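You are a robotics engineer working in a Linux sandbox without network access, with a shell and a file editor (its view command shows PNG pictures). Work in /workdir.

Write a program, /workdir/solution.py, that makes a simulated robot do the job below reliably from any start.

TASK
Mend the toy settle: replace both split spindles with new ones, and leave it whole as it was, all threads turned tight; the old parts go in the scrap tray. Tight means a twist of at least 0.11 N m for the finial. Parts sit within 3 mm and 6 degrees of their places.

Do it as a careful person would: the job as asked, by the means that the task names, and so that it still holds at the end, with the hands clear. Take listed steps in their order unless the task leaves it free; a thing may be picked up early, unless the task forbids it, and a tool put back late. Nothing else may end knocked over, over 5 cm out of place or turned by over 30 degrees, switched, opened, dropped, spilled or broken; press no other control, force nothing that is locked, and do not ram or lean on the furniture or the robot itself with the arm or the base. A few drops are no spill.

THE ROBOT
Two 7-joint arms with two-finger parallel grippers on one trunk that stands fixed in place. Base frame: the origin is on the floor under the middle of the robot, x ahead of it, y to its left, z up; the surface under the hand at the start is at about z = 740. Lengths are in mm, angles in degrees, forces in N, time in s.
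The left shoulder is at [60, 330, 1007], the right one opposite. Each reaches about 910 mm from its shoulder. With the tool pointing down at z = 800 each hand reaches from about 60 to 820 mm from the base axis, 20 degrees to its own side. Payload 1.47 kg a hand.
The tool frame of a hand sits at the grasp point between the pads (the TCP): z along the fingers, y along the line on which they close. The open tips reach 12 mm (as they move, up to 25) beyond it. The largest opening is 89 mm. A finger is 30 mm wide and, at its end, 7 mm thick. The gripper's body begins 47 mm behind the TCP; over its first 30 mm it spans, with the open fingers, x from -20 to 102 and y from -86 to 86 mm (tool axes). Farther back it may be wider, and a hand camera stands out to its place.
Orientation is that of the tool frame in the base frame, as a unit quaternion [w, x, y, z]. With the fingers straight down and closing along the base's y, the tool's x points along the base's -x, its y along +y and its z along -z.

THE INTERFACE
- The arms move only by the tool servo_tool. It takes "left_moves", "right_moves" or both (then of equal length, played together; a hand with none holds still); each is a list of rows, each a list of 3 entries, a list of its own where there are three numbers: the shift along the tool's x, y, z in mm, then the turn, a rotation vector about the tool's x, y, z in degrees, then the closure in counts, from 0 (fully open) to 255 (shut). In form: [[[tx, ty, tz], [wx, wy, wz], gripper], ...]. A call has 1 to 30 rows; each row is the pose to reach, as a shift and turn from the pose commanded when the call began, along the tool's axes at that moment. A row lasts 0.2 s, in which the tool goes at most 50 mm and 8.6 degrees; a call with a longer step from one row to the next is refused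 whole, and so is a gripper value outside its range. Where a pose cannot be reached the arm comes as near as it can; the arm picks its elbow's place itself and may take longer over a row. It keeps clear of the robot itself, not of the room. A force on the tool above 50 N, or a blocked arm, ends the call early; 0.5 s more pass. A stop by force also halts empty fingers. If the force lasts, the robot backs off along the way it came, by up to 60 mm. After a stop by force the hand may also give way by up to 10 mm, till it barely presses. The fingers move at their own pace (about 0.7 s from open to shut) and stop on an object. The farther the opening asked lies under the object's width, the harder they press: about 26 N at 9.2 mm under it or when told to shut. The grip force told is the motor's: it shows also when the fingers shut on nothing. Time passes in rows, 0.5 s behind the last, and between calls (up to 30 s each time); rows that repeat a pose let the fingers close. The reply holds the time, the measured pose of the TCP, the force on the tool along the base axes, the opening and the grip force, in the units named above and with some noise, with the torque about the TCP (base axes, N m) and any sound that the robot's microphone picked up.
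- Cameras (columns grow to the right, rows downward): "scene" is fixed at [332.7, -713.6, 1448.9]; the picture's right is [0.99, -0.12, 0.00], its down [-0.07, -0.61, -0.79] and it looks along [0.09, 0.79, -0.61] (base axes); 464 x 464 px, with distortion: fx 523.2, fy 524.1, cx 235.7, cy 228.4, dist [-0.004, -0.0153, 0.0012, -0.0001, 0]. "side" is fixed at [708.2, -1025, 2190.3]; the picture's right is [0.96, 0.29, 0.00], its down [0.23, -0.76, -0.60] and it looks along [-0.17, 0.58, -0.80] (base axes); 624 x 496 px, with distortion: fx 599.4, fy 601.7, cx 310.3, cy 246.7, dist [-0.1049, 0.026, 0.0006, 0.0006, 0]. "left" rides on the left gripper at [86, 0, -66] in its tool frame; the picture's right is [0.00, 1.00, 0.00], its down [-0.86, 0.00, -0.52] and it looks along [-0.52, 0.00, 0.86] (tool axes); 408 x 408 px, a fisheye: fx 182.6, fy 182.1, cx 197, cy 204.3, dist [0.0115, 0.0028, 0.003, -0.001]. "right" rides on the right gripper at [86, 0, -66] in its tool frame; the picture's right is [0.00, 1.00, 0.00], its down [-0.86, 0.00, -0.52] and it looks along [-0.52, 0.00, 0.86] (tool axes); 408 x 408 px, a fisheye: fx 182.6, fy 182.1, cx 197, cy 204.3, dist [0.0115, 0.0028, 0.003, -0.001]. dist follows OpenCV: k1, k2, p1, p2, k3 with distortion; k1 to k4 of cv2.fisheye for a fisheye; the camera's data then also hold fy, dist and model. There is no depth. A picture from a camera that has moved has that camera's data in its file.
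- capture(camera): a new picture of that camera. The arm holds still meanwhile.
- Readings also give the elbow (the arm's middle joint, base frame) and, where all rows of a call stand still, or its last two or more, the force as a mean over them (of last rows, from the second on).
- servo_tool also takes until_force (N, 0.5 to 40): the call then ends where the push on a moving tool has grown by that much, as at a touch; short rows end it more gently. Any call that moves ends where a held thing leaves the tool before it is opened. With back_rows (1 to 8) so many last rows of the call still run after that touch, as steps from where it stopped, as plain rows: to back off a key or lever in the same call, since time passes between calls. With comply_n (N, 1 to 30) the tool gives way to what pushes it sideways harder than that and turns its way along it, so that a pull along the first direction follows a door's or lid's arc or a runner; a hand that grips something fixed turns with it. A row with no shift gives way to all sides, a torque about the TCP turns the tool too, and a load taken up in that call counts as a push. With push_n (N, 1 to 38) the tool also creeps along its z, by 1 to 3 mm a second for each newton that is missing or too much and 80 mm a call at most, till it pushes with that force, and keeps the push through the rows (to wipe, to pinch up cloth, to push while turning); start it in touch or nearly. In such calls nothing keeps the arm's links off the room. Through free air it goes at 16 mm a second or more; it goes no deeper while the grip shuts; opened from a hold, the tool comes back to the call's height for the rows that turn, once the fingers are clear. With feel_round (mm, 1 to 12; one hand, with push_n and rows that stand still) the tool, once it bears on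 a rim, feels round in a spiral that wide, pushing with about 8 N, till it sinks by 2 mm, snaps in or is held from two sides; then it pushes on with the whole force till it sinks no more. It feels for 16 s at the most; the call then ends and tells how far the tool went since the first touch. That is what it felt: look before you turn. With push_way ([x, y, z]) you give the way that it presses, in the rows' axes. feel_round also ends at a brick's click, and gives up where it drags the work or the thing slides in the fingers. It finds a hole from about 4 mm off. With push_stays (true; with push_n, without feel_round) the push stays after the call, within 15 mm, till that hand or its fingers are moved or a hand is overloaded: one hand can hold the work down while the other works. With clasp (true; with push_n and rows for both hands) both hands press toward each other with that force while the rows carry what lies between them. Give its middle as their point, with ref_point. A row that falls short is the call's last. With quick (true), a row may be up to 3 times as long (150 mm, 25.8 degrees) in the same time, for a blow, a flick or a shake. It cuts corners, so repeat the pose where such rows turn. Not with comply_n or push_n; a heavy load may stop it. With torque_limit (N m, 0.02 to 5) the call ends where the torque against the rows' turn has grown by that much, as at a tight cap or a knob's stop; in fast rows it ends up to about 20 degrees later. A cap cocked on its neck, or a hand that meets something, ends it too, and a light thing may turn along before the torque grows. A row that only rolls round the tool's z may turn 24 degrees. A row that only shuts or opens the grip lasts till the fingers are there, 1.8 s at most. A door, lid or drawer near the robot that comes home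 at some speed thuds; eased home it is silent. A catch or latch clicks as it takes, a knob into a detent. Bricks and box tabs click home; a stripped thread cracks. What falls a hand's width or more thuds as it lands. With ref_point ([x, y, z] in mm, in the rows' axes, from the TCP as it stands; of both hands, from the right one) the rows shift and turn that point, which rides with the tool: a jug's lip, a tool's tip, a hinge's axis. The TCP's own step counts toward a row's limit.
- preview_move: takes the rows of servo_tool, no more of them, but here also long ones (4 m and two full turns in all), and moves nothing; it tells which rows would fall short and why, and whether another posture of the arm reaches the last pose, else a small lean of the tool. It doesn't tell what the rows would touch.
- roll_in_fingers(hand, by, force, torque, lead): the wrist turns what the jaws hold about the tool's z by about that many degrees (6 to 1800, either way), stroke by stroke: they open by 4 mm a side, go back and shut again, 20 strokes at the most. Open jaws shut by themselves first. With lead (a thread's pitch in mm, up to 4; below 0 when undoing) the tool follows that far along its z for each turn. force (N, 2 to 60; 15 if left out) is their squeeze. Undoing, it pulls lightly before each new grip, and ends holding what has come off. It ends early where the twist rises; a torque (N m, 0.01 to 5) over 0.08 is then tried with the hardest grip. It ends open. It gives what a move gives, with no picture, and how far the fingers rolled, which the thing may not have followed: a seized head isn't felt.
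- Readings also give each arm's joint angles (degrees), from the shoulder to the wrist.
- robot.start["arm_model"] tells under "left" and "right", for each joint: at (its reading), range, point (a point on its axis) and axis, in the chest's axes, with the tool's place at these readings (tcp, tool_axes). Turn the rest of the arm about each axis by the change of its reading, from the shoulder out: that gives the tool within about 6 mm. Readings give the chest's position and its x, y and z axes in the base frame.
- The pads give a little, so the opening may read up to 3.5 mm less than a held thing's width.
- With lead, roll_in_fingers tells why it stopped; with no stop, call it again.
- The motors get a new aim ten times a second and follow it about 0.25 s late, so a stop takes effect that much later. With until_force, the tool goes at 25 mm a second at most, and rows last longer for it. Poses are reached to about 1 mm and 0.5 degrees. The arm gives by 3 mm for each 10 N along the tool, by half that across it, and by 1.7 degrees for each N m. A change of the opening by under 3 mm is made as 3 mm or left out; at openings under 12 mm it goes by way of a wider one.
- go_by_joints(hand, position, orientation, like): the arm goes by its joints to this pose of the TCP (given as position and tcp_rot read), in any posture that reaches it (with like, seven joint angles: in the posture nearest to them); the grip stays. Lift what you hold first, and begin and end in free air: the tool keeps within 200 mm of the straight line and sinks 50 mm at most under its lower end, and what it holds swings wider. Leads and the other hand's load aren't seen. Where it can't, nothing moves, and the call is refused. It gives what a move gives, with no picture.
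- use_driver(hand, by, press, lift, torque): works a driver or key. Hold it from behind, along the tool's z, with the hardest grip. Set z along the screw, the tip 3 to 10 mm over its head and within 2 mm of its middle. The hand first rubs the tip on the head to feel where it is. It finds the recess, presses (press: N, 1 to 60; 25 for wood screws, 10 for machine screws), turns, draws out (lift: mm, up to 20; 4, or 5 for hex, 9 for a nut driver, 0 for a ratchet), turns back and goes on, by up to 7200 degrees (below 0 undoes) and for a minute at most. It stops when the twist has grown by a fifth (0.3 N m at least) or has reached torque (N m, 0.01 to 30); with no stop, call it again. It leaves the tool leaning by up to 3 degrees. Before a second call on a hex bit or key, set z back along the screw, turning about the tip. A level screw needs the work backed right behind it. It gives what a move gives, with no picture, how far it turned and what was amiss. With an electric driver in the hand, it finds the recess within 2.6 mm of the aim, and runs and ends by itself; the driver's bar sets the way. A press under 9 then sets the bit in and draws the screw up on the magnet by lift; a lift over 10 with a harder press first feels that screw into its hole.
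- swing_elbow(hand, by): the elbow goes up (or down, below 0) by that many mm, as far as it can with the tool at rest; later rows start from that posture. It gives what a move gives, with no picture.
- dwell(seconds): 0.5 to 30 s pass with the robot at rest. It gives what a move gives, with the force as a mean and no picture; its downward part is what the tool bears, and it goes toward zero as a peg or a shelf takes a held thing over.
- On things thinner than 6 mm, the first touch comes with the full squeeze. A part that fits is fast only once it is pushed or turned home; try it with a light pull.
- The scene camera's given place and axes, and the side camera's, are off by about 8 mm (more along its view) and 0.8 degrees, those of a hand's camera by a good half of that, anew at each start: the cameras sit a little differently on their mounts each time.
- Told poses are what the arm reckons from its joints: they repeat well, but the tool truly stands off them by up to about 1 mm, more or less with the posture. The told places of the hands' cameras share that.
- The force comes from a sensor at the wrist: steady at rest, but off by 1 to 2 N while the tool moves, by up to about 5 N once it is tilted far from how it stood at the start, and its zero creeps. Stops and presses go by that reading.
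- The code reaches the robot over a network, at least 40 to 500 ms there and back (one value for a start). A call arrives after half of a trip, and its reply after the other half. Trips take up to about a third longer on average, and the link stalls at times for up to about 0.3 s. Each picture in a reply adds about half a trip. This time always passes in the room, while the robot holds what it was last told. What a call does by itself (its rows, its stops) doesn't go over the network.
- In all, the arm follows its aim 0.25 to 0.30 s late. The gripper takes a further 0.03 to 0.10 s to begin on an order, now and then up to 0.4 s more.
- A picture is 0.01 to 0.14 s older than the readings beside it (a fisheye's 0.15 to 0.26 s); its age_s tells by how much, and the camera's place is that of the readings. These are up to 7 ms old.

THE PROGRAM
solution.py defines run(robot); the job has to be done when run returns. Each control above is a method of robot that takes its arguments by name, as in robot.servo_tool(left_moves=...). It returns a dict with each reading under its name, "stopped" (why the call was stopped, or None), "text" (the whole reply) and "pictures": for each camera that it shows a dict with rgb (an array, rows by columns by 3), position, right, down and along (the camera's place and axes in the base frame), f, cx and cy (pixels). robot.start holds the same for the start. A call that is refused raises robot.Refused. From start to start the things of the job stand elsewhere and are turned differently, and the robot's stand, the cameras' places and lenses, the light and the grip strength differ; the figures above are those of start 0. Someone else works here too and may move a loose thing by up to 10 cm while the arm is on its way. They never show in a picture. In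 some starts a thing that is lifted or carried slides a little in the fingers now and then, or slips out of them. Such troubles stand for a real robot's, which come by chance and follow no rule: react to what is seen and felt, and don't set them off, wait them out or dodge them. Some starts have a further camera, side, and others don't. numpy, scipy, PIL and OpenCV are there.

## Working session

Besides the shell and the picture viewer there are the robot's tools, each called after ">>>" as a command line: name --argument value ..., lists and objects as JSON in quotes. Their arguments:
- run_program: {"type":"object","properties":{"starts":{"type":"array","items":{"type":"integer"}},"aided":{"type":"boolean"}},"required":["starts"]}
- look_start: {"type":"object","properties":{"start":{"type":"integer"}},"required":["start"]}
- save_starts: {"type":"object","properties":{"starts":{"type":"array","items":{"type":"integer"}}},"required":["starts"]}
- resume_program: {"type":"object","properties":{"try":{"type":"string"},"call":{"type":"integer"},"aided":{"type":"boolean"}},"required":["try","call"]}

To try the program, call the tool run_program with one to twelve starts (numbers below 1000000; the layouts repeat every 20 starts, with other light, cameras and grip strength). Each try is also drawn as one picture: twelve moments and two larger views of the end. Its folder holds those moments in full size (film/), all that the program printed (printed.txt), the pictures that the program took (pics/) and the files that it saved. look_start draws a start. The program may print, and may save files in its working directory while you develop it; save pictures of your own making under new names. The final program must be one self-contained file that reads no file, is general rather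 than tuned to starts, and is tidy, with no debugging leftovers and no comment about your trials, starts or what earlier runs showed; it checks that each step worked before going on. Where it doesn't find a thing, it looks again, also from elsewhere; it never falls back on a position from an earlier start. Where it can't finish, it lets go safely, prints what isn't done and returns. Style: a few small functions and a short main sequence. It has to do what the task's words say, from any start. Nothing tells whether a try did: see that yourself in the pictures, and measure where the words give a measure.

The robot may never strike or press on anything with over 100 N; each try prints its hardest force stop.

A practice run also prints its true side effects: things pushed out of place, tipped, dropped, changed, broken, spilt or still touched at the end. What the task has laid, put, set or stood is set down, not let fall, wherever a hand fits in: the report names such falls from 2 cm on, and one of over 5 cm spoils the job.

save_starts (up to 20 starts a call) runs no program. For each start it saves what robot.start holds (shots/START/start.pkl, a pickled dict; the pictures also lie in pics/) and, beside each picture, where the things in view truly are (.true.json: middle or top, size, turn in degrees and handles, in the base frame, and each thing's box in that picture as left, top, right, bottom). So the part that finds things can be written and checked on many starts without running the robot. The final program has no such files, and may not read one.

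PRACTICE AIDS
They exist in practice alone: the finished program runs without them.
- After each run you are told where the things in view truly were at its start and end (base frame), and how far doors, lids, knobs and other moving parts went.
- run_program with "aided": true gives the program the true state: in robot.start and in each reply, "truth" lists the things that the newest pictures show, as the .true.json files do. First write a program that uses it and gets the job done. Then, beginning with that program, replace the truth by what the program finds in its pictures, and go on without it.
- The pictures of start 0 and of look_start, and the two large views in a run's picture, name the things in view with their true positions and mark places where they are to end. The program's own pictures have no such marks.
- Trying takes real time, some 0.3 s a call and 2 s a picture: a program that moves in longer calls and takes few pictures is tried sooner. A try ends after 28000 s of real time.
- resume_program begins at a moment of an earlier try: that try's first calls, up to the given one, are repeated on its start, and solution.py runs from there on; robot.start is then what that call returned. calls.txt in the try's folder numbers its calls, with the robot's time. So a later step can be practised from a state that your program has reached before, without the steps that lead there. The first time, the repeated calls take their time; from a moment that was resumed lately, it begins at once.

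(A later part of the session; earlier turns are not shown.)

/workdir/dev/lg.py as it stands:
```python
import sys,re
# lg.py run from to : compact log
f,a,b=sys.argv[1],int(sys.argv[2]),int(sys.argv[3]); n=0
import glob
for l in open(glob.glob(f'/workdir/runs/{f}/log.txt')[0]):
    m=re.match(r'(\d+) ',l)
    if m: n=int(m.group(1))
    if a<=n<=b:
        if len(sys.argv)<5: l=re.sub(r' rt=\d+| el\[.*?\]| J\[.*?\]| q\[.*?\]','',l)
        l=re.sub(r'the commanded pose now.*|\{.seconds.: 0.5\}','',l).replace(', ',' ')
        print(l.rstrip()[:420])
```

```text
truly, at the end (base frame, mm): toy settle seat middle [410.0, 40.0, 841.0], turned -90.0 degrees; cream spindle middle [446.0, 112.0, 867.0], turned -90.0 degrees; cream spindle middle [523.0, 281.0, 805.0], turned -84.0 degrees; cream spindle middle [446.0, 40.0, 867.0], turned -90.0 degrees; cream spindle middle [446.0, 4.0, 867.0], turned -90.0 degrees; cream spindle middle [528.0, 232.0, 805.0], turned -84.0 degrees; crest rail middle [447.0, 41.0, 928.0], turned -90.0 degrees; finial middle [378.0, 132.0, 844.0], turned 112.0 degrees; finial middle [378.0, -51.0, 844.0], turned 131.0 degrees; split spindle middle [446.0, 76.0, 867.0], turned -90.0 degrees; split spindle middle [447.0, -32.0, 867.0], turned -90.0 degrees; scrap top [575.0, -246.0, 745.0], turned -70.0 degrees; stubby wax brush middle [315.0, -300.0, 783.0], turned -90.0 degrees; brown wax pot middle [355.0, -360.0, 766.0], turned -90.0 degrees; white wax pot middle [355.0, -440.0, 766.0], turned -90.0 degrees; yellow wax pot middle [355.0, -520.0, 766.0], turned -90.0 degrees
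way 247.16423401413323
   (trouble t=306.1 call 171: the rail slipped out of the left hand (injected) in attempt.take_off_rail.go)
the rail slipped out of the left hand (injected)
   seen rail [-129.  -47.   20.] yaw -1 slope -0 up 1.00 [-0.3 -1.3 -0. ]
   grip right False [-5. 30. 25.] lean [ -0. -12.   0.] yaw -90 call 215
   seen rail [-143.  -98.   20.] yaw -0 slope 0 up 1.00 [ 0.6 -0.3 -0. ]
   grip right True [ 0. 30. 18.] lean [-0.  0.  0.] yaw -90 call 268
DONE [([410.0, 40.0, 841.0], -90.0, 0), ([447.0, 41.0, 928.0], -90.0, 0)]
t 578.1 calls 318 real 682

start 4: the program ran to its end; ended at 542 s after 314 calls; force stops 0; side effects: none; picture: runs/027_start4/film.png
truly, at the start (base frame, mm): toy settle seat middle [460.0, 40.0, 841.0], turned -90.0 degrees; cream spindle middle [496.0, 112.0, 867.0], turned -90.0 degrees; cream spindle middle [560.0, 299.0, 805.0], turned -81.0 degrees; cream spindle middle [496.0, 40.0, 867.0], turned -90.0 degrees; cream spindle middle [496.0, 4.0, 867.0], turned -90.0 degrees; cream spindle middle [568.0, 250.0, 805.0], turned -81.0 degrees; crest rail middle [496.0, 40.0, 928.0], turned -90.0 degrees; finial middle [496.0, 148.0, 950.0], turned -90.0 degrees; finial middle [496.0, -68.0, 950.0], turned -90.0 degrees; split spindle middle [496.0, 76.0, 867.0], turned -90.0 degrees; split spindle middle [496.0, -32.0, 867.0], turned -90.0 degrees; scrap top [614.0, -244.0, 745.0], turned -97.0 degrees; stubby wax brush middle [365.0, -300.0, 783.0], turned -90.0 degrees; brown wax pot middle [405.0, -360.0, 766.0], turned -90.0 degrees; wax pot lid middle [320.0, -360.0, 746.0], turned -90.0 degrees
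truly, at the end (base frame, mm): toy settle seat middle [461.0, 40.0, 841.0], turned -89.0 degrees; cream spindle middle [496.0, 112.0, 867.0], turned -90.0 degrees; cream spindle middle [560.0, 299.0, 805.0], turned -81.0 degrees; cream spindle middle [496.0, 40.0, 867.0], turned -89.0 degrees; cream spindle middle [497.0, 4.0, 867.0], turned -89.0 degrees; cream spindle middle [568.0, 250.0, 805.0], turned -81.0 degrees; crest rail middle [497.0, 39.0, 928.0], turned -89.0 degrees; finial middle [429.0, 131.0, 844.0], turned 111.0 degrees; finial middle [429.0, -52.0, 844.0], turned 127.0 degrees; split spindle middle [496.0, 76.0, 867.0], turned -89.0 degrees; split spindle middle [497.0, -32.0, 867.0], turned -89.0 degrees; scrap top [614.0, -244.0, 745.0], turned -97.0 degrees; stubby wax brush middle [365.0, -300.0, 783.0], turned -90.0 degrees; brown wax pot middle [405.0, -360.0, 766.0], turned -90.0 degrees; white wax pot middle [405.0, -440.0, 766.0], turned -90.0 degrees; yellow wax pot middle [405.0, -520.0, 766.0], turned -90.0 degrees
way 180.7186911318554
   (trouble t=293.8 call 171: the rail slipped out of the left hand (injected) in attempt.take_off_rail.go)
the rail slipped out of the left hand (injected)
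   seen rail [-80. -29.  20.] yaw 1 slope 0 up 1.00 [0.3 0.6 0. ]
   drag right False [-12.   0.  48.] lean [ -0. -42.   0.] yaw 180 call 214
   seen rail [-136.   40.   20.] yaw 2 slope -0 up 1.00 [ 0.1 -0.3  0. ]
   grip right True [ 0. 30. 18.] lean [ 0.  0. -0.] yaw -90 call 263
DONE [([461.0, 40.0, 841.0], -89.0, 0), ([497.0, 39.0, 928.0], -89.0, 0)]
t 541.6 calls 314 real 675

start 6: the program ran to its end; ended at 703 s after 393 calls; force stops 2, the hardest at 80 N; side effects: none; picture: runs/027_start6/film.png
truly, at the start (base frame, mm): toy settle seat middle [410.0, 90.0, 841.0], turned -90.0 degrees; cream spindle middle [446.0, 162.0, 867.0], turned -90.0 degrees; cream spindle middle [497.0, 344.0, 805.0], turned -88.0 degrees; cream spindle middle [446.0, 90.0, 867.0], turned -90.0 degrees; cream spindle middle [446.0, 54.0, 867.0], turned -90.0 degrees; cream spindle middle [498.0, 294.0, 805.0], turned -88.0 degrees; crest rail middle [446.0, 90.0, 928.0], turned -90.0 degrees; finial middle [446.0, 198.0, 950.0], turned -90.0 degrees; finial middle [446.0, -18.0, 950.0], turned -90.0 degrees; split spindle middle [446.0, 126.0, 867.0], turned -90.0 degrees; split spindle middle [446.0, 18.0, 867.0], turned -90.0 degrees; scrap top [532.0, -157.0, 745.0], turned -77.0 degrees
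truly, at the end (base frame, mm): toy settle seat middle [411.0, 92.0, 841.0], turned -90.0 degrees; cream spindle middle [446.0, 164.0, 867.0], turned -90.0 degrees; cream spindle middle [497.0, 344.0, 805.0], turned -88.0 degrees; cream spindle middle [447.0, 93.0, 867.0], turned -89.0 degrees; cream spindle middle [447.0, 57.0, 867.0], turned -89.0 degrees; cream spindle middle [498.0, 294.0, 805.0], turned -88.0 degrees; crest rail middle [448.0, 93.0, 928.0], turned -90.0 degrees; finial middle [378.0, 185.0, 844.0], turned 104.0 degrees; finial middle [379.0, 2.0, 844.0], turned 128.0 degrees; split spindle middle [447.0, 129.0, 867.0], turned -90.0 degrees; split spindle middle [448.0, 21.0, 867.0], turned -89.0 degrees; scrap top [532.0, -157.0, 745.0], turned -77.0 degrees; stubby wax brush middle [315.0, -250.0, 783.0], turned -90.0 degrees; brown wax pot middle [355.0, -310.0, 766.0], turned -90.0 degrees; white wax pot middle [355.0, -390.0, 766.0], turned -90.0 degrees; wax pot lid middle [270.0, -310.0, 746.0], turned -90.0 degrees
way 142.31447518731855
   (trouble t=300.1 call 173: the rail slipped out of the left hand (injected) in attempt.take_off_rail.go)
the rail slipped out of the left hand (injected)
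   seen rail [-169.  -17.   12.] yaw 4 slope 0 up -0.00 [ 1.1 -3.5  0. ]
   grip right True [ 0. 30. 18.] lean [ 0.  0. -0.] yaw -90 call 216
   (trouble t=398.5 call 224: the rail slipped out of the right hand in rise.servo.check_load)
the rail slipped out of the right hand
   seen rail [-171.  -15.   12.] yaw -5 slope 0 up -0.00 [ 1.6 -3.1  0. ]
   grip right True [ 0. 30. 18.] lean [-0. -0.  0.] yaw -90 call 268
   (trouble t=528.3 call 289: the right hand was stopped on its way: stopped in row 7 (left hand): the force on the tool passed its limit at 80 N (the readings are from after the stop); the commanded pose is now the measured one in pass_over.shift.go)
the right hand was stopped on its way: stopped in row 7 (left hand): the force on the tool passed its limit at 80 N (the readings are from after the stop); the commanded pose is now the measured one
   (trouble t=530.6 call 290: the left hand was stopped on its way up: stopped in row 9 (right hand): the held thing left the tool; the commanded pose is now the measured one in attempt.draw_back.rise)
the left hand was stopped on its way up: stopped in row 9 (right hand): the held thing left the tool; the commanded pose is now the measured one
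   (trouble t=532.2 call 291: the right hand was stopped on its way up: stopped in row 4 (left hand): the force on the tool passed its limit at 50 N (the readings are from after the stop); the commanded pose is now the measured one in attempt.draw_back.rise)
the right hand was stopped on its way up: stopped in row 4 (left hand): the force on the tool passed its limit at 50 N (the readings are from after the stop); the commanded pose is now the measured one
   (trouble t=535.4 call 293: the left hand was stopped on its way: stopped in row 5 (right hand): the held thing left the tool; the commanded pose is now the measured one in put_aside.travel.go)
the left hand was stopped on its way: stopped in row 5 (right hand): the held thing left the tool; the commanded pose is now the measured one
   seen rail [-152.   78.   20.] yaw 0 slope 0 up 1.00 [ 0.9 -3.   0. ]
   grip right True [ 0. 30. 18.] lean [ 0.  0. -0.] yaw -90 call 343
DONE [([411.0, 92.0, 841.0], -90.0, 0), ([448.0, 93.0, 928.0], -90.0, 0)]
t 702.8 calls 393 real 825

start 8: the program ran to its end; ended at 967 s after 561 calls; force stops 0; side effects: ws rail on the floor; picture: runs/027_start8/film.png
truly, at the start (base frame, mm): toy settle seat middle [510.0, 40.0, 841.0], turned -90.0 degrees; cream spindle middle [546.0, 112.0, 867.0], turned -90.0 degrees; cream spindle middle [590.0, 295.0, 805.0], turned -90.0 degrees; cream spindle middle [546.0, 40.0, 867.0], turned -90.0 degrees; cream spindle middle [546.0, 4.0, 867.0], turned -90.0 degrees; cream spindle middle [590.0, 245.0, 805.0], turned -90.0 degrees; crest rail middle [546.0, 40.0, 928.0], turned -90.0 degrees; finial middle [546.0, 148.0, 950.0], turned -90.0 degrees; finial middle [546.0, -68.0, 950.0], turned -90.0 degrees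; split spindle middle [546.0, 76.0, 867.0], turned -90.0 degrees; split spindle middle [546.0, -32.0, 867.0], turned -90.0 degrees; scrap top [674.0, -229.0, 745.0], turned -103.0 degrees; stubby wax brush middle [415.0, -300.0, 783.0], turned -90.0 degrees
truly, at the end (base frame, mm): toy settle seat middle [510.0, 39.0, 841.0], turned -90.0 degrees; cream spindle middle [545.0, 111.0, 867.0], turned -90.0 degrees; cream spindle middle [590.0, 295.0, 805.0], turned -90.0 degrees; cream spindle middle [545.0, 40.0, 867.0], turned -90.0 degrees; cream spindle middle [546.0, 4.0, 867.0], turned -90.0 degrees; cream spindle middle [590.0, 245.0, 805.0], turned -90.0 degrees; crest rail middle [311.0, -4.0, 20.0], turned -88.0 degrees; finial middle [478.0, 131.0, 844.0], turned 106.0 degrees; finial middle [478.0, -52.0, 844.0], turned 124.0 degrees; split spindle middle [545.0, 75.0, 867.0], turned -90.0 degrees; split spindle middle [546.0, -32.0, 867.0], turned -90.0 degrees; scrap top [674.0, -229.0, 745.0], turned -103.0 degrees; stubby wax brush middle [415.0, -300.0, 783.0], turned -90.0 degrees; brown wax pot middle [455.0, -360.0, 766.0], turned -90.0 degrees; white wax pot middle [455.0, -440.0, 766.0], turned -90.0 degrees; leaflet middle [824.0, 115.0, 873.0], turned -94.0 degrees
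way 120.47496291912448
   (trouble t=298.9 call 172: the rail slipped out of the left hand (injected) in attempt.take_off_rail.go)
the rail slipped out of the left hand (injected)
   (trouble t=413.4 call 251: the rail is not to be found in attempt.retrieve.search)
the rail is not to be found
   (trouble t=549.2 call 326: the rail is not to be found in attempt.retrieve.search)
the rail is not to be found
   (trouble t=678.3 call 401: the rail is not to be found in attempt.retrieve.search)
the rail is not to be found
   (trouble t=809.5 call 476: the rail is not to be found in attempt.retrieve.search)
the rail is not to be found
   (trouble t=935.6 call 551: the rail is not to be found in attempt.retrieve.search)
the rail is not to be found
   (trouble t=962.9 call 556: the left hand did not reach [ 820.  285. 1060.] in stand_by.travel.go)
the left hand did not reach [ 820.  285. 1060.]
   (trouble t=967.0 call 561: the left hand did not reach [ 820.  285. 1060.] in stand_by.travel.go)
the left hand did not reach [ 820.  285. 1060.]
FAILED the left hand did not reach [ 820.  285. 1060.]
t 967.0 calls 561 real 1259

start 9: the program ran to its end; ended at 446 s after 247 calls; force stops 6, the hardest at 63 N; side effects: ws rail is still touched; picture: runs/027_start9/film.png
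truly, at the start (base frame, mm): toy settle seat middle [410.0, 40.0, 841.0], turned -90.0 degrees; cream spindle middle [446.0, 112.0, 867.0], turned -90.0 degrees; cream spindle middle [490.0, 295.0, 805.0], turned -90.0 degrees; cream spindle middle [446.0, 40.0, 867.0], turned -90.0 degrees; cream spindle middle [446.0, 4.0, 867.0], turned -90.0 degrees; cream spindle middle [490.0, 245.0, 805.0], turned -90.0 degrees; crest rail middle [446.0, 40.0, 928.0], turned -90.0 degrees; finial middle [446.0, 148.0, 950.0], turned -90.0 degrees; finial middle [446.0, -68.0, 950.0], turned -90.0 degrees; split spindle middle [446.0, 76.0, 867.0], turned -90.0 degrees; split spindle middle [446.0, -32.0, 867.0], turned -90.0 degrees; scrap top [515.0, -221.0, 745.0], turned -94.0 degrees; stubby wax brush middle [315.0, -300.0, 783.0], turned -90.0 degrees; spindle block middle [490.0, 270.0, 753.0], turned -90.0 degrees
truly, at the end (base frame, mm): toy settle seat middle [411.0, 38.0, 841.0], turned -90.0 degrees; cream spindle middle [447.0, 110.0, 867.0], turned -90.0 degrees; cream spindle middle [490.0, 295.0, 805.0], turned -90.0 degrees; cream spindle middle [447.0, 39.0, 867.0], turned -90.0 degrees; cream spindle middle [447.0, 3.0, 867.0], turned -90.0 degrees; cream spindle middle [490.0, 245.0, 805.0], turned -90.0 degrees; crest rail middle [321.0, 116.0, 1055.0], turned 63.0 degrees; finial middle [380.0, 128.0, 844.0], turned 98.0 degrees; finial middle [378.0, -54.0, 844.0], turned 131.0 degrees; split spindle middle [447.0, 75.0, 867.0], turned -90.0 degrees; split spindle middle [447.0, -33.0, 867.0], turned -90.0 degrees; scrap top [515.0, -221.0, 745.0], turned -94.0 degrees; spindle block middle [490.0, 270.0, 753.0], turned -90.0 degrees
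e.travel.go)
the right hand was stopped on its way: stopped in row 10 (left hand): the force on the tool passed its limit at 55 N (the readings are from after the stop) (hand on the other arm); the commanded pose is now the measured one
   (trouble t=438.2 call 243: the right hand was stopped on its way: stopped in row 10 (right hand): the force on the tool passed its limit at 59 N (the readings are from after the stop) (hand on the other arm); the commanded pose is now the measured one in put_aside.travel.go)
the right hand was stopped on its way: stopped in row 10 (right hand): the force on the tool passed its limit at 59 N (the readings are from after the stop) (hand on the other arm); the commanded pose is now the measured one
   (trouble t=441.7 call 245: the right hand was stopped on its way: stopped in row 9 (left hand): the force on the tool passed its limit at 57 N (the readings are from after the stop) (hand on the other arm); the commanded pose is now the measured one in put_aside.travel.go)
the right hand was stopped on its way: stopped in row 9 (left hand): the force on the tool passed its limit at 57 N (the readings are from after the stop) (hand on the other arm); the commanded pose is now the measured one
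   (trouble t=443.9 call 246: the right hand was stopped on its way: stopped in row 8 (right hand): the force on the tool passed its limit at 60 N (the readings are from after the stop) (hand on the other arm); the commanded pose is now the measured one in put_aside.travel.go)
the right hand was stopped on its way: stopped in row 8 (right hand): the force on the tool passed its limit at 60 N (the readings are from after the stop) (hand on the other arm); the commanded pose is now the measured one
   (trouble t=445.9 call 247: the right hand was stopped on its way: stopped in row 7 (left hand): the force on the tool passed its limit at 60 N (the readings are from after the stop) (hand on the other arm); the commanded pose is now the measured one in put_aside.travel.go)
the right hand was stopped on its way: stopped in row 7 (left hand): the force on the tool passed its limit at 60 N (the readings are from after the stop) (hand on the other arm); the commanded pose is now the measured one
FAILED the right hand was stopped on its way: stopped in row 7 (left hand): the force on the tool passed its limit at 60 N (the readings are from after the stop) (hand on the other arm); the commanded pose is now the measured one
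t 445.9 calls 247 real 600

start 11: the program ran to its end; ended at 878 s after 408 calls; force stops 0; side effects: none; picture: runs/027_start11/film.png
truly, at the start (base frame, mm): toy settle seat middle [410.0, 140.0, 841.0], turned -90.0 degrees; cream spindle middle [446.0, 212.0, 867.0], turned -90.0 degrees; cream spindle middle [502.0, 401.0, 805.0], turned -96.0 degrees; cream spindle middle [446.0, 140.0, 867.0], turned -90.0 degrees; cream spindle middle [446.0, 104.0, 867.0], turned -90.0 degrees; cream spindle middle [497.0, 351.0, 805.0], turned -96.0 degrees; crest rail middle [446.0, 140.0, 928.0], turned -90.0 degrees; finial middle [446.0, 248.0, 950.0], turned -90.0 degrees; finial middle [446.0, 32.0, 950.0], turned -90.0 degrees; split spindle middle [446.0, 176.0, 867.0], turned -90.0 degrees; split spindle middle [446.0, 68.0, 867.0], turned -90.0 degrees; scrap top [565.0, -113.0, 745.0], turned -89.0 degrees
truly, at the end (base frame, mm): toy settle seat middle [412.0, 139.0, 841.0], turned -90.0 degrees; cream spindle middle [447.0, 211.0, 867.0], turned -89.0 degrees; cream spindle middle [502.0, 401.0, 805.0], turned -96.0 degrees; cream spindle middle [447.0, 140.0, 867.0], turned -89.0 degrees; cream spindle middle [448.0, 104.0, 867.0], turned -89.0 degrees; cream spindle middle [497.0, 351.0, 805.0], turned -96.0 degrees; crest rail middle [448.0, 139.0, 928.0], turned -90.0 degrees; finial middle [380.0, 231.0, 844.0], turned 101.0 degrees; finial middle [379.0, 47.0, 844.0], turned 123.0 degrees; split spindle middle [447.0, 175.0, 867.0], turned -89.0 degrees; split spindle middle [448.0, 68.0, 867.0], turned -89.0 degrees; scrap top [565.0, -113.0, 745.0], turned -89.0 degrees; stubby wax brush middle [315.0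, -200.0, 783.0], turned -90.0 degrees; brown wax pot middle [355.0, -260.0, 766.0], turned -90.0 degrees; white wax pot middle [355.0, -340.0, 766.0], turned -90.0 degrees; yellow wax pot middle [355.0, -420.0, 766.0], turned -90.0 degrees
way 132.18429911268387
   (trouble t=365.5 call 173: the rail slipped out of the left hand (injected) in attempt.take_off_rail.go)
the rail slipped out of the left hand (injected)
   seen rail [-78. -13.  12.] yaw 5 slope 0 up -0.00 [-0.1  0.2 -0. ]
   drag right False [-12.   0.  40.] lean [ -0. -42.   0.] yaw 180 call 217
   seen rail [-120.  -15.   12.] yaw 14 slope -0 up 0.00 [ 0.6 -0.5 -0. ]
   grip right False [-5. 30. 25.] lean [ -0. -12.   0.] yaw -90 call 267
   seen rail [-146. -100.   12.] yaw 1 slope 0 up 0.00 [ 0.3 -0.2  0. ]
   grip right True [ 0. 30. 18.] lean [ 0.  0. -0.] yaw -90 call 321
   (trouble t=837.1 call 387: the rail does not go down in attempt.put_on_rail)
the rail does not go down
DONE [([412.0, 139.0, 841.0], -90.0, 0), ([448.0, 139.0, 928.0], -90.0, 0)]
t 877.2 calls 408 real 1110

start 13: the program crashed; ended at 1354 s after 745 calls; force stops 0; side effects: ws rail is still touched; picture: runs/027_start13/film.png
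truly, at the start (base frame, mm): toy settle seat middle [410.0, 140.0, 841.0], turned -90.0 degrees; cream spindle middle [446.0, 212.0, 867.0], turned -90.0 degrees; cream spindle middle [530.0, 383.0, 805.0], turned -85.0 degrees; cream spindle middle [446.0, 140.0, 867.0], turned -90.0 degrees; cream spindle middle [446.0, 104.0, 867.0], turned -90.0 degrees; cream spindle middle [535.0, 334.0, 805.0], turned -85.0 degrees; crest rail middle [446.0, 140.0, 928.0], turned -90.0 degrees; finial middle [446.0, 248.0, 950.0], turned -90.0 degrees; finial middle [446.0, 32.0, 950.0], turned -90.0 degrees; split spindle middle [446.0, 176.0, 867.0], turned -90.0 degrees; split spindle middle [446.0, 68.0, 867.0], turned -90.0 degrees; scrap top [563.0, -140.0, 745.0], turned -101.0 degrees; stubby wax brush middle [315.0, -200.0, 783.0], turned -90.0 degrees; brown wax pot middle [355.0, -260.0, 766.0], turned -90.0 degrees; scrap tray middle [563.0, -140.0, 755.0], turned -101.0 degrees; wax pot lid middle [270.0, -260.0, 746.0], turned -90.0 degrees
truly, at the end (base frame, mm): toy settle seat middle [410.0, 139.0, 841.0], turned -90.0 degrees; cream spindle middle [446.0, 211.0, 867.0], turned -90.0 degrees; cream spindle middle [530.0, 383.0, 805.0], turned -85.0 degrees; cream spindle middle [446.0, 140.0, 867.0], turned -89.0 degrees; cream spindle middle [447.0, 104.0, 867.0], turned -90.0 degrees; cream spindle middle [535.0, 334.0, 805.0], turned -85.0 degrees; crest rail middle [412.0, 138.0, 970.0], turned -90.0 degrees; finial middle [379.0, 230.0, 844.0], turned 104.0 degrees; finial middle [378.0, 47.0, 844.0], turned 123.0 degrees; split spindle middle [446.0, 175.0, 867.0], turned -90.0 degrees; split spindle middle [447.0, 68.0, 867.0], turned -90.0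 degrees; scrap top [563.0, -140.0, 745.0], turned -101.0 degrees; stubby wax brush middle [315.0, -200.0, 783.0], turned -90.0 degrees; brown wax pot middle [355.0, -260.0, 766.0], turned -90.0 degrees; white wax pot middle [355.0, -340.0, 766.0], turned -90.0 degrees; leaflet middle [706.0, 213.0, 873.0], turned -91.0 degrees
way 162.42547012409304
   (trouble t=296.9 call 170: the rail slipped out of the left hand (injected) in attempt.take_off_rail.go)
the rail slipped out of the left hand (injected)
   seen rail [-88. -31.  20.] yaw -0 slope 0 up 1.00 [-0.3 -0.2 -0. ]
   drag right False [-12.   0.  48.] lean [ -0. -42.   0.] yaw 180 call 215
   seen rail [-87. -31.  20.] yaw 0 slope 0 up 1.00 [ 0.2 -0.3 -0. ]
   drag right False [-12.   0.  48.] lean [ -0. -42.   0.] yaw 180 call 265
   seen rail [-85. -31.  20.] yaw -0 slope 0 up 1.00 [-0.3 -0.3 -0. ]
   drag right False [-12.   0.  48.] lean [ -0. -42.   0.] yaw 180 call 315
   seen rail [-83. -31.  20.] yaw -0 slope 0 up 1.00 [-0.3 -0.2 -0. ]
   drag right False [-12.  -0.  48.] lean [ -0. -42.   0.] yaw 180 call 365
   seen rail [-82. -31.  20.] yaw 0 slope -0 up 1.00 [ 0.1  0.  -0. ]
   drag right False [-12.  -0.  48.] lean [ -0. -42.   0.] yaw 180 call 415
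   (trouble t=771.9 call 423: the rail cannot be taken squarely in attempt.retrieve)
the rail cannot be taken squarely
   seen rail [-80. -31.  20.] yaw -0 slope 0 up 1.00 [-0.7 -0.2 -0. ]
   drag right False [-12.   0.  48.] lean [ -0. -42.   0.] yaw 180 call 466
   seen rail [-131.  -96.   20.] yaw -1 slope -0 up 1.00 [-0.3  0.1  0. ]
   grip right False [-5. 30. 25.] lean [  0. -12.   0.] yaw -90 call 515
   seen rail [-140.  -99.   20.] yaw -0 slope 0 up 1.00 [0.7 0.1 0. ]
   grip right True [ 0. 30. 18.] lean [ 0.  0. -0.] yaw -90 call 568
   (trouble t=1085.0 call 600: the rail slipped out of the left hand in go.servo.check_load)
the rail slipped out of the left hand
   seen rail [-185.  -58.   12.] yaw -0 slope 0 up 0.00 [ 0.  -0.1 -0. ]
   grip right True [ 0. 30. 18.] lean [-0. -0.  0.] yaw -90 call 643
   (trouble t=1180.3 call 651: the rail slipped out of the right hand in rise.servo.check_load)
the rail slipped out of the right hand
   seen rail [-179.  -55.   12.] yaw -7 slope 0 up 0.00 [ 0.1 -0.4  0. ]
   grip right True [ 0. 30. 18.] lean [-0.  0.  0.] yaw -90 call 694
watchdog

start 15: the program ran to its end; ended at 765 s after 455 calls; force stops 0; side effects: none; picture: runs/027_start15/film.png
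truly, at the start (base frame, mm): toy settle seat middle [410.0, 40.0, 841.0], turned -90.0 degrees; cream spindle middle [446.0, 112.0, 867.0], turned -90.0 degrees; cream spindle middle [527.0, 268.0, 805.0], turned -84.0 degrees; cream spindle middle [446.0, 40.0, 867.0], turned -90.0 degrees; cream spindle middle [446.0, 4.0, 867.0], turned -90.0 degrees; cream spindle middle [532.0, 218.0, 805.0], turned -84.0 degrees; crest rail middle [446.0, 40.0, 928.0], turned -90.0 degrees; finial middle [446.0, 148.0, 950.0], turned -90.0 degrees; finial middle [446.0, -68.0, 950.0], turned -90.0 degrees; split spindle middle [446.0, 76.0, 867.0], turned -90.0 degrees; split spindle middle [446.0, -32.0, 867.0], turned -90.0 degrees; scrap top [523.0, -222.0, 745.0], turned -65.0 degrees; stubby wax brush middle [315.0, -300.0, 783.0], turned -90.0 degrees; spindle block middle [529.0, 243.0, 753.0], turned -84.0 degrees; brown wax pot middle [355.0, -360.0, 766.0], turned -90.0 degrees
truly, at the end (base frame, mm): toy settle seat middle [410.0, 39.0, 841.0], turned -90.0 degrees; cream spindle middle [446.0, 111.0, 867.0], turned -90.0 degrees; cream spindle middle [527.0, 268.0, 805.0], turned -84.0 degrees; cream spindle middle [446.0, 39.0, 867.0], turned -90.0 degrees; cream spindle middle [446.0, 3.0, 867.0], turned -90.0 degrees; cream spindle middle [532.0, 218.0, 805.0], turned -84.0 degrees; crest rail middle [356.0, 7.0, 752.0], turned -93.0 degrees; finial middle [379.0, 130.0, 844.0], turned 110.0 degrees; finial middle [378.0, -53.0, 844.0], turned 132.0 degrees; split spindle middle [446.0, 75.0, 867.0], turned -90.0 degrees; split spindle middle [446.0, -33.0, 867.0], turned -90.0 degrees; scrap top [523.0, -222.0, 745.0], turned -65.0 degrees; stubby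 wax brush middle [315.0, -300.0, 783.0], turned -90.0 degrees; brown wax pot middle [355.0, -360.0, 766.0], turned -90.0 degrees; white wax pot middle [355.0, -440.0, 766.0], turned -90.0 degrees; spindle block middle [529.0, 243.0, 753.0], turned -84.0 degrees
way 174.82919482685466
   (trouble t=302.2 call 171: the rail slipped out of the left hand (injected) in attempt.take_off_rail.go)
the rail slipped out of the left hand (injected)
   seen rail [-55. -34.  12.] yaw -3 slope -0 up -0.00 [0.3 1.3 0. ]
   (trouble t=361.5 call 215: no hand can get at the rail in attempt.retrieve.best_way)
no hand can get at the rail
   seen rail [-55. -33.  12.] yaw -3 slope -0 up 0.00 [ 0.2  1.2 -0. ]
   (trouble t=427.4 call 255: no hand can get at the rail in attempt.retrieve.best_way)
no hand can get at the rail
   seen rail [-55. -33.  12.] yaw -3 slope -0 up -0.00 [0.3 1.2 0. ]
   (trouble t=494.4 call 295: no hand can get at the rail in attempt.retrieve.best_way)
no hand can get at the rail
   seen rail [-55. -33.  12.] yaw -3 slope 0 up -0.00 [0.4 1.1 0. ]
   (trouble t=564.1 call 335: no hand can get at the rail in attempt.retrieve.best_way)
no hand can get at the rail
   seen rail [-55. -33.  12.] yaw -3 slope -0 up -0.00 [0.3 1.1 0. ]
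   (trouble t=632.3 call 375: no hand can get at the rail in attempt.retrieve.best_way)
no hand can get at the rail
   seen rail [-55. -33.  12.] yaw -3 slope -0 up -0.00 [0.3 1.3 0. ]
   (trouble t=699.4 call 415: no hand can get at the rail in attempt.retrieve.best_way)
no hand can get at the rail
   seen rail [-55. -34.  12.] yaw -3 slope 0 up 0.00 [ 0.4  1.3 -0. ]
   (trouble t=764.7 call 455: no hand can get at the rail in attempt.retrieve.best_way)
no hand can get at the rail
FAILED no hand can get at the rail
t 764.7 calls 455 real 974

start 17: the program crashed; ended at 1371 s after 670 calls; force stops 0; side effects: none; picture: runs/027_start17/film.png
truly, at the start (base frame, mm): toy settle seat middle [460.0, 140.0, 841.0], turned -90.0 degrees; cream spindle middle [496.0, 212.0, 867.0], turned -90.0 degrees; cream spindle middle [540.0, 395.0, 805.0], turned -90.0 degrees; cream spindle middle [496.0, 140.0, 867.0], turned -90.0 degrees; cream spindle middle [496.0, 104.0, 867.0], turned -90.0 degrees; cream spindle middle [540.0, 345.0, 805.0], turned -90.0 degrees; crest rail middle [496.0, 140.0, 928.0], turned -90.0 degrees; finial middle [496.0, 248.0, 950.0], turned -90.0 degrees; finial middle [496.0, 32.0, 950.0], turned -90.0 degrees; split spindle middle [496.0, 176.0, 867.0], turned -90.0 degrees; split spindle middle [496.0, 68.0, 867.0], turned -90.0 degrees; scrap top [606.0, -134.0, 745.0], turned -55.0 degrees; stubby wax brush middle [365.0, -200.0, 783.0], turned -90.0 degrees; brown wax pot middle [405.0, -260.0, 766.0], turned -90.0 degrees; wax pot lid middle [320.0, -260.0, 746.0], turned -90.0 degrees; white wax pot middle [405.0, -340.0, 766.0], turned -90.0 degrees
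truly, at the end (base frame, mm): toy settle seat middle [461.0, 140.0, 841.0], turned -90.0 degrees; cream spindle middle [496.0, 212.0, 867.0], turned -90.0 degrees; cream spindle middle [540.0, 395.0, 805.0], turned -90.0 degrees; cream spindle middle [497.0, 140.0, 867.0], turned -90.0 degrees; cream spindle middle [497.0, 104.0, 867.0], turned -90.0 degrees; cream spindle middle [540.0, 345.0, 805.0], turned -90.0 degrees; crest rail middle [401.0, 109.0, 760.0], turned -95.0 degrees; finial middle [428.0, 232.0, 844.0], turned 105.0 degrees; finial middle [428.0, 48.0, 844.0], turned 121.0 degrees; split spindle middle [496.0, 176.0, 867.0], turned -90.0 degrees; split spindle middle [497.0, 68.0, 867.0], turned -90.0 degrees; scrap top [606.0, -134.0, 745.0], turned -55.0 degrees; stubby wax brush middle [365.0, -200.0, 783.0], turned -90.0 degrees; brown wax pot middle [405.0, -260.0, 766.0], turned -90.0 degrees; white wax pot middle [405.0, -340.0, 766.0], turned -90.0 degrees; spindle block middle [540.0, 370.0, 753.0], turned -90.0 degrees
way 171.58099859358708
   (trouble t=340.7 call 172: the rail slipped out of the left hand (injected) in attempt.take_off_rail.go)
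the rail slipped out of the left hand (injected)
   seen rail [-87. -29.  20.] yaw -1 slope -0 up 1.00 [ 0.6 -1.3  0. ]
   drag right False [-12.   0.  48.] lean [ -0. -42.   0.] yaw 180 call 216
   seen rail [-85. -28.  20.] yaw -1 slope -0 up 1.00 [ 0.2 -1.5  0. ]
   drag right False [-12.  -0.  48.] lean [ -0. -42.   0.] yaw 180 call 266
   seen rail [-83. -28.  20.] yaw -1 slope -0 up 1.00 [ 0.5 -1.7  0. ]
   drag right False [-12.   0.  48.] lean [ -0. -42.   0.] yaw 180 call 316
   seen rail [-82. -28.  20.] yaw -1 slope -0 up 1.00 [-0.1 -1.4  0. ]
   drag right False [-12.   0.  48.] lean [ -0. -42.   0.] yaw 180 call 366
   seen rail [-80. -28.  20.] yaw -1 slope -0 up 1.00 [ 0.6 -1.4  0. ]
   drag right False [-12.  -0.  48.] lean [ -0. -42.   0.] yaw 180 call 416
   (trouble t=876.3 call 424: the rail cannot be taken squarely in attempt.retrieve)
the rail cannot be taken squarely
   seen rail [-78. -29.  20.] yaw -1 slope -0 up 1.00 [ 0.4 -1.2  0. ]
   drag right False [-12.  -0.  48.] lean [ -0. -42.   0.] yaw 180 call 468
   seen rail [-77. -28.  20.] yaw -1 slope -0 up 1.00 [-0.1 -1.6  0. ]
   drag right False [-12.   0.  48.] lean [ -0. -42.   0.] yaw 180 call 518
   seen rail [-75. -29.  20.] yaw -1 slope -0 up 1.00 [-0.1 -1.5  0. ]
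   drag right False [-12.   0.  48.] lean [ -0. -42.   0.] yaw 180 call 568
   seen rail [-66. -28.  12.] yaw -1 slope 0 up 0.00 [-6.7 -1.4  8. ]
   drag right False [-12.   0.  40.] lean [ -0. -42.   0.] yaw 180 call 618
   seen rail [-51. -29.  12.] yaw -5 slope 0 up 0.00 [-7.6 -1.4  8. ]
   (trouble t=1358.2 call 668: no hand can get at the rail in attempt.retrieve.best_way)
no hand can get at the rail
watchdog
```

```bash
cd /workdir/dev; python3 lg.py 027_start6 276 290 1 | sed 's/ rt=[0-9]*//' | cut -c1-250; echo; head -8 ../runs/027_start9/printed.txt | cut -c1-250; python3 lg.py 027_start9 226 236 1 | sed 's/ rt=[0-9]*//'| cut -c1-250
```

```text
276 servo {'until_force': 5} t=493.0 r [242.0 109.7 791.1] q[-0.001 0.735 0.678 0.001] F[-0.4 0.0 -1.2] T[0.06 -0.05 0.0] w38.4/27.6 el[115.8 -205.0 1271.1] J[65.0 17.3 2.5 127.2 -1.2 35.4 -17.0]
      T crest  [240 76 773] -95 90
277 servo  t=497.2 r [241.4 109.4 959.1] q[-0.001 0.735 0.678 0.001] F[-0.4 0.1 -1.3] T[0.05 -0.06 -0.01] w38.4/28.0 el[82.9 -275.1 1299.0] J[63.2 1.5 4.4 116.6 -0.1 61.8 -17.7]
      T crest  [239 76 941] -95 90
278 servo  t=499.2 r [259.9 54.0 959.8] q[-0.001 0.735 0.678 0.001] F[-0.4 0.1 -1.1] T[0.04 -0.05 -0.01] w38.4/27.6 el[68.1 -312.0 1303.9] J[60.3 -6.5 2.1 125.4 0.3 61.0 -23.1]
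      T crest  [258 20 941] -95 90
279 servo  t=501.1 r [259.9 54.4 960.3] q[0.0 0.985 0.174 0.0] F[-0.5 0.6 -0.9] T[-0.04 -0.1 -0.01] w38.4/27.1 el[66.0 -311.1 1304.2] J[55.5 -6.4 6.8 125.2 0.8 61.2 41.8]
      T crest  [228 42 942] -160 90
280 servo  t=502.3 r [260.0 53.0 959.6] q[0.0 0.985 0.174 0.001] F[-0.5 -0.1 -1.2] T[0.05 -0.09 0.0] w38.4/27.7 el[65.0 -311.9 1303.9] J[55.4 -6.6 6.8 125.5 0.8 61.0 41.8]
      T crest  [229 41 941] -161 90
281 servo  t=508.9 r [260.4 53.7 960.3] q[0.697 -0.696 -0.121 0.122] F[-1.2 -0.5 -0.8] T[-0.07 0.07 -0.22] w38.4/27.9 el[111.0 -292.0 1297.9] J[67.1 2.7 -38.2 150.9 98.9 87.4 -63.0]
      T crest  [223 59 960] -160 179
282 servo  t=512.5 r [259.9 54.5 960.0] q[-0.122 -0.123 0.696 0.697] F[-0.9 0.3 -0.8] T[-0.07 0.17 -0.13] w38.4/26.8 el[113.0 -292.1 1297.9] J[59.8 2.7 -30.8 150.7 98.7 87.3 116.7]
      T crest  [286 83 961] 20 0
283 servo  t=513.6 l [465.9 354.1 1060.3] q[-0.001 -0.259 0.966 -0.004] F[0.6 0.1 -0.3] T[-0.02 0.08 0.0] w65.9/0.2 el[39.0 331.0 1304.1] J[-1.4 -14.1 -2.0 116.4 0.0 77.7 -153.3]
284 go_by {'position': [310.90738835254086 92.39468249737149 1055.0] 'orientation': [0.0 0.9845816518303564 0.17492561527405537 0.0] 'like': [43.435383985184146 -26.009403897585674 2.6915920809245856e-17 127.40978126754146 0.005166263092204802 78.607
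      T scrap  [532 -157 755] -77 0
285 servo  t=519.4 l [310.8 92.3 1054.1] q[0.001 0.985 0.174 -0.003] F[0.4 0.5 -0.1] T[-0.05 0.08 0.01] w65.9/0.0 el[-2.0 382.1 1293.1] J[41.0 -26.0 1.8 127.5 1.1 78.6 62.4]
286 servo {'until_force': 5} t=523.5 l [311.3 92.3 973.9] q[0.0 0.985 0.174 -0.003] F[0.2 0.0 -0.2] T[-0.01 0.04 0.01] w65.9/0.0 el[3.2 375.0 1295.9] J[40.3 -24.2 2.6 139.2 1.5 65.3 62.1]
287 servo  t=524.9 l [311.2 92.6 973.8] q[-0.001 0.985 0.173 -0.004] F[0.1 1.0 -0.3] T[0.1 0.05 -0.07] w23.9/27.7 el[3.2 375.0 1295.9] J[40.3 -24.2 2.6 139.2 1.5 65.3 62.0]
      T crest  [286 83 961] 20 1
288 servo  t=525.9 r [260.2 54.3 960.1] q[-0.122 -0.124 0.695 0.698] F[-1.3 -0.1 0.0] T[-0.02 0.13 -0.21] w55.6/0.0 el[112.7 -292.0 1296.8] J[59.8 2.9 -30.8 150.6 98.6 87.5 116.7]
289 servo  t=528.3 r [279.1 45.2 939.5] q[-0.487 0.637 -0.344 -0.489] F[9.4 -1.0 0.9] T[-0.65 1.72 -0.25] w65.9/26.5 el[113.8 -274.9 1295.0] J[77.2 6.3 -50.2 150.6 100.4 87.4 9.3] stops so far: 1 the hardest at 80 N | stopped in row 7 (left hand): th
      T crest  [290 65 983] 25 63
!!! TROUBLE the right hand was stopped on its way: stopped in row 7 (left hand): the force on the tool passed its limit at 80 N (the readings are from after the stop); the commanded pose is now the measured one in pass_over.shift.go
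290 servo  t=530.6 l [292.5 73.3 1087.9] q[0.016 0.983 0.162 0.091] F[0.5 -0.5 -1.5] T[0.07 0.06 0.02] w23.9/27.8 el[-31.0 394.9 1283.0] J[40.2 -32.0 9.7 128.1 -2.8 76.4 67.9] stops so far: 1 the hardest at 80 N | stopped in row 9 (right hand): the h
      T crest  [289 69 1052] 28 71
!!! TROUBLE the left hand was stopped on its way up: stopped in row 9 (right hand): the held thing left the tool; the commanded pose is now the measured one in attempt.draw_back.rise

way 139.5180427695635
   (trouble t=290.8 call 171: the rail slipped out of the left hand (injected) in attempt.take_off_rail.go)
the rail slipped out of the left hand (injected)
   seen rail [-258.  -23.   27.] yaw 6 slope -3 up -0.06 [-5.4 -1.3 -7. ]
   grip right True [ 0. 30. 18.] lean [ 0. -0.  0.] yaw -90 call 215
   (trouble t=420.2 call 234: the fingers did not close on the rail in retrieve.pass_over.grip)
the fingers did not close on the rail
   (trouble t=431.0 call 239: the right hand was stopped on its way: stopped in row 15 (left hand): the force on the tool passed its limit at 63 N (the readings are from after the stop) (hand on the other arm); the commanded pose is now the measured 
226 servo  t=397.1 r [260.7 -0.8 960.4] q[0.001 0.985 0.171 -0.001] F[-0.1 -0.4 -0.9] T[0.06 -0.05 0.01] w23.9/27.7 el[47.0 -354.1 1302.9] J[59.9 -15.4 -1.2 134.0 -0.3 61.7 39.2]
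      T crest  [232 -11 936] -160 180
227 servo  t=403.6 r [260.5 -0.2 959.9] q[-0.697 0.698 0.119 -0.119] F[-0.5 -0.9 1.3] T[-0.42 -0.22 -0.19] w23.9/27.8 el[145.0 -436.9 1271.1] J[106.1 -26.4 -85.5 155.8 79.1 65.7 -61.6]
      T crest  [224 13 960] -160 90
228 servo  t=407.3 r [260.6 0.1 960.0] q[-0.119 -0.119 0.698 0.696] F[-0.7 -0.6 1.5] T[-0.47 -0.17 -0.2] w23.9/27.7 el[128.1 -390.1 1289.9] J[103.5 -15.8 -83.5 155.5 83.6 75.5 117.1]
      T crest  [281 34 960] 19 90
229 servo  t=408.3 l [467.3 299.9 1060.2] q[0.0 -0.259 0.966 -0.001] F[-0.1 -0.1 0.5] T[0.0 -0.01 0.0] w66.0/0.0 el[41.1 333.1 1304.0] J[5.9 -13.8 -1.5 116.1 -0.3 77.6 -145.4]
230 go_by {'position': [310.519702805257 36.92810234049774 1055.0] 'orientation': [0.0 0.9852234800639912 0.17127374092545034 0.0] 'like': [49.446962894013936 -18.19201143173009 1.2641066822835746e-13 120.9448541562601 0.0023664146652882696 77.252860
      T scrap  [515 -221 755] -94 0
231 servo  t=414.0 l [310.8 36.9 1054.3] q[0.002 0.985 0.172 0.001] F[0.0 -0.3 0.7] T[0.04 0.01 0.0] w66.0/0.1 el[27.0 358.0 1301.1] J[45.3 -18.5 3.5 121.3 1.2 76.8 68.2]
232 servo {'until_force': 5} t=417.8 l [310.1 36.9 973.9] q[0.002 0.985 0.172 0.001] F[0.3 -0.2 0.8] T[0.02 0.04 0.0] w66.0/0.0 el[32.8 350.9 1302.9] J[44.7 -16.7 4.4 132.9 1.4 63.4 68.1]
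233 servo  t=419.2 l [309.5 39.5 973.4] q[0.0 0.986 0.166 -0.001] F[-1.4 7.0 2.7] T[0.07 0.07 -0.31] w39.1/27.1 el[32.8 350.9 1302.9] J[44.7 -16.8 4.2 133.0 1.4 63.8 67.3]
      T crest  [282 30 958] 19 90
234 servo  t=420.2 l [310.3 37.0 973.6] q[0.004 0.985 0.17 0.0] F[0.0 -0.1 0.4] T[0.01 0.0 0.0] w52.7/0.1 el[32.8 350.9 1302.9] J[44.7 -16.7 4.3 133.0 1.6 63.2 67.7]
      T crest  [281 33 960] 19 90
!!! TROUBLE the fingers did not close on the rail in retrieve.pass_over.grip
235 servo  t=421.4 l [310.1 37.1 1055.0] q[0.004 0.985 0.17 0.0] F[-0.1 -0.6 0.5] T[0.08 -0.02 0.0] w52.7/0.1 el[29.0 361.0 1300.9] J[47.0 -18.6 2.0 121.3 0.9 76.9 68.3]
236 servo  t=424.4 r [260.7 -0.0 1054.7] q[-0.118 -0.121 0.697 0.696] F[-0.4 -0.8 1.4] T[-0.48 -0.16 -0.17] w23.9/28.2 el[75.9 -482.1 1262.0] J[79.8 -35.9 -54.0 156.0 77.1 61.8 137.0]
      T crest  [281 33 1055] 19 90
```

```bash
cd /workdir/dev; python3 lg.py 027_start17 219 225 | cut -c1-220; python3 lg.py 027_start4 217 223 | cut -c1-220;  python3 lg.py 027_start6 220 224 | cut -c1-220; python3 lg.py 027_start13 647 651 | cut -c1-220
```

```text
219 servo  t=432.9 r [316.1 111.5 1000.3] F[-0.5 -0.5 -0.2] T[0.09 -0.06 0.07] w0.0/18.2
220 servo {'until_force': 5} t=441.1 r [315.9 112.4 820.1] F[-0.7 -0.5 -0.4] T[0.07 -0.1 0.06] w0.0/18.1
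221 servo {'until_force': 5} t=443.9 r [361.2 111.4 819.9] F[-0.9 -0.4 -0.6] T[0.06 -0.14 0.05] w0.0/18.1
222 servo {'until_force': 3.0} t=447.9 r [360.7 112.0 807.8] F[-0.9 -0.5 0.3] T[0.05 -0.09 0.05] w0.0/18.5 stopped in row 15 (right hand): the force on the tool changed by as much as was asked;
223 servo {'push_n': 4 'push_way': [-0.669130606358189 -3.446657412749435e-14 0.743144825476651]} t=451.7 r [315.9 112.0 789.6] F[-0.5 -0.3 -0.4] T[0.05 -0.08 0.04] w0.0/18.7
      T crest  [375 110 760] -91 0
224 servo  t=453.5 r [293.6 113.5 809.8] F[-0.6 -0.4 -0.6] T[0.06 -0.1 0.05] w0.0/18.6
225 servo  t=454.6 l [515.9 399.1 1060.2] F[-0.7 0.3 0.4] T[-0.05 -0.11 0.0] w59.8/0.0
217 servo  t=371.5 r [323.3 8.8 999.4] F[-1.3 -0.9 0.4] T[0.15 -0.13 0.07] w0.0/17.3 head pan tilt: [5.1 53.1]
218 servo {'until_force': 5} t=379.3 r [323.8 9.4 819.7] F[-0.9 -1.0 0.5] T[0.16 -0.07 0.08] w0.0/17.2 head pan tilt: [5.1 53.1]
      T crest  [335 64 760] -88 0
219 servo {'until_force': 5} t=381.7 r [369.2 10.0 820.8] F[-1.3 -0.7 0.3] T[0.12 -0.14 0.03] w0.0/17.1 head pan tilt: [5.1 53.1]
      T crest  [324 78 760] -88 0
220 servo {'until_force': 3.0} t=386.2 r [368.3 10.3 800.8] F[-1.1 -0.6 0.8] T[0.1 -0.07 0.04] w0.0/17.2 head pan tilt: [5.1 53.1]
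221 servo  t=387.1 r [345.9 8.6 819.8] F[-1.4 -0.6 0.8] T[0.1 -0.11 0.04] w0.0/17.2 head pan tilt: [5.1 53.1]
222 servo  t=387.8 l [516.3 299.9 1060.1] F[0.2 -0.2 0.4] T[0.04 0.02 0.0] w59.9/0.1 head pan tilt: [5.1 53.1]
223 servo  t=388.6 l [516.3 300.2 1060.3] F[0.1 0.0 0.3] T[0.01 0.02 -0.01] w59.9/0.0 head pan tilt: [5.1 53.1]
220 servo {'until_force': 5} t=388.0 r [238.6 105.7 795.0] F[-0.4 0.2 0.1] T[-0.01 -0.03 0.01] w56.1/0.1
221 servo {'until_force': 3.0} t=393.9 r [238.8 105.7 769.8] F[-0.5 0.0 -0.1] T[0.01 -0.06 0.0] w56.1/0.1
222 servo  t=395.3 r [238.5 105.6 769.8] F[-0.5 0.6 0.2] T[0.13 -0.05 0.0] w38.9/27.9
      T crest  [241 73 752] -87 90
223 servo {'until_force': 5} t=396.7 r [238.8 106.0 789.7] F[-0.3 0.1 -1.3] T[0.03 -0.03 0.0] w38.9/28.5
      T crest  [242 73 772] -87 90
224 servo  t=398.5 r [238.6 106.0 832.7] F[-0.3 0.0 -0.2] T[0.0 -0.04 -0.01] w0.0/20.6 stopped in row 7 (right hand): the held thing left the tool; the commanded pose is now the measured one
      T crest  [241 76 752] -95 90
!!! TROUBLE the rail slipped out of the right hand in rise.servo.check_load
647 servo {'until_force': 5} t=1170.2 r [225.0 111.8 795.0] F[0.1 0.0 -0.9] T[0.01 0.02 0.0] w55.6/0.1
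648 servo {'until_force': 3.0} t=1175.8 r [226.0 112.3 770.3] F[0.2 -0.1 -0.7] T[0.03 0.02 0.01] w55.6/0.1
649 servo  t=1177.3 r [226.2 112.4 770.5] F[0.4 -0.1 -0.6] T[-0.01 0.04 0.01] w38.8/28.2
      T crest  [226 80 752] -90 90
650 servo {'until_force': 5} t=1178.7 r [225.2 112.3 790.5] F[0.2 -0.3 -1.9] T[0.09 0.02 0.01] w38.8/28.4
      T crest  [225 80 772] -90 90
651 servo  t=1180.3 r [225.6 112.1 827.3] F[0.3 0.0 -1.1] T[0.02 0.03 0.01] w0.0/22.3 stopped in row 6 (right hand): the held thing left the tool; the commanded pose is now the measured one
      T crest  [232 84 752] -97 90
!!! TROUBLE the rail slipped out of the right hand in rise.servo.check_load
```

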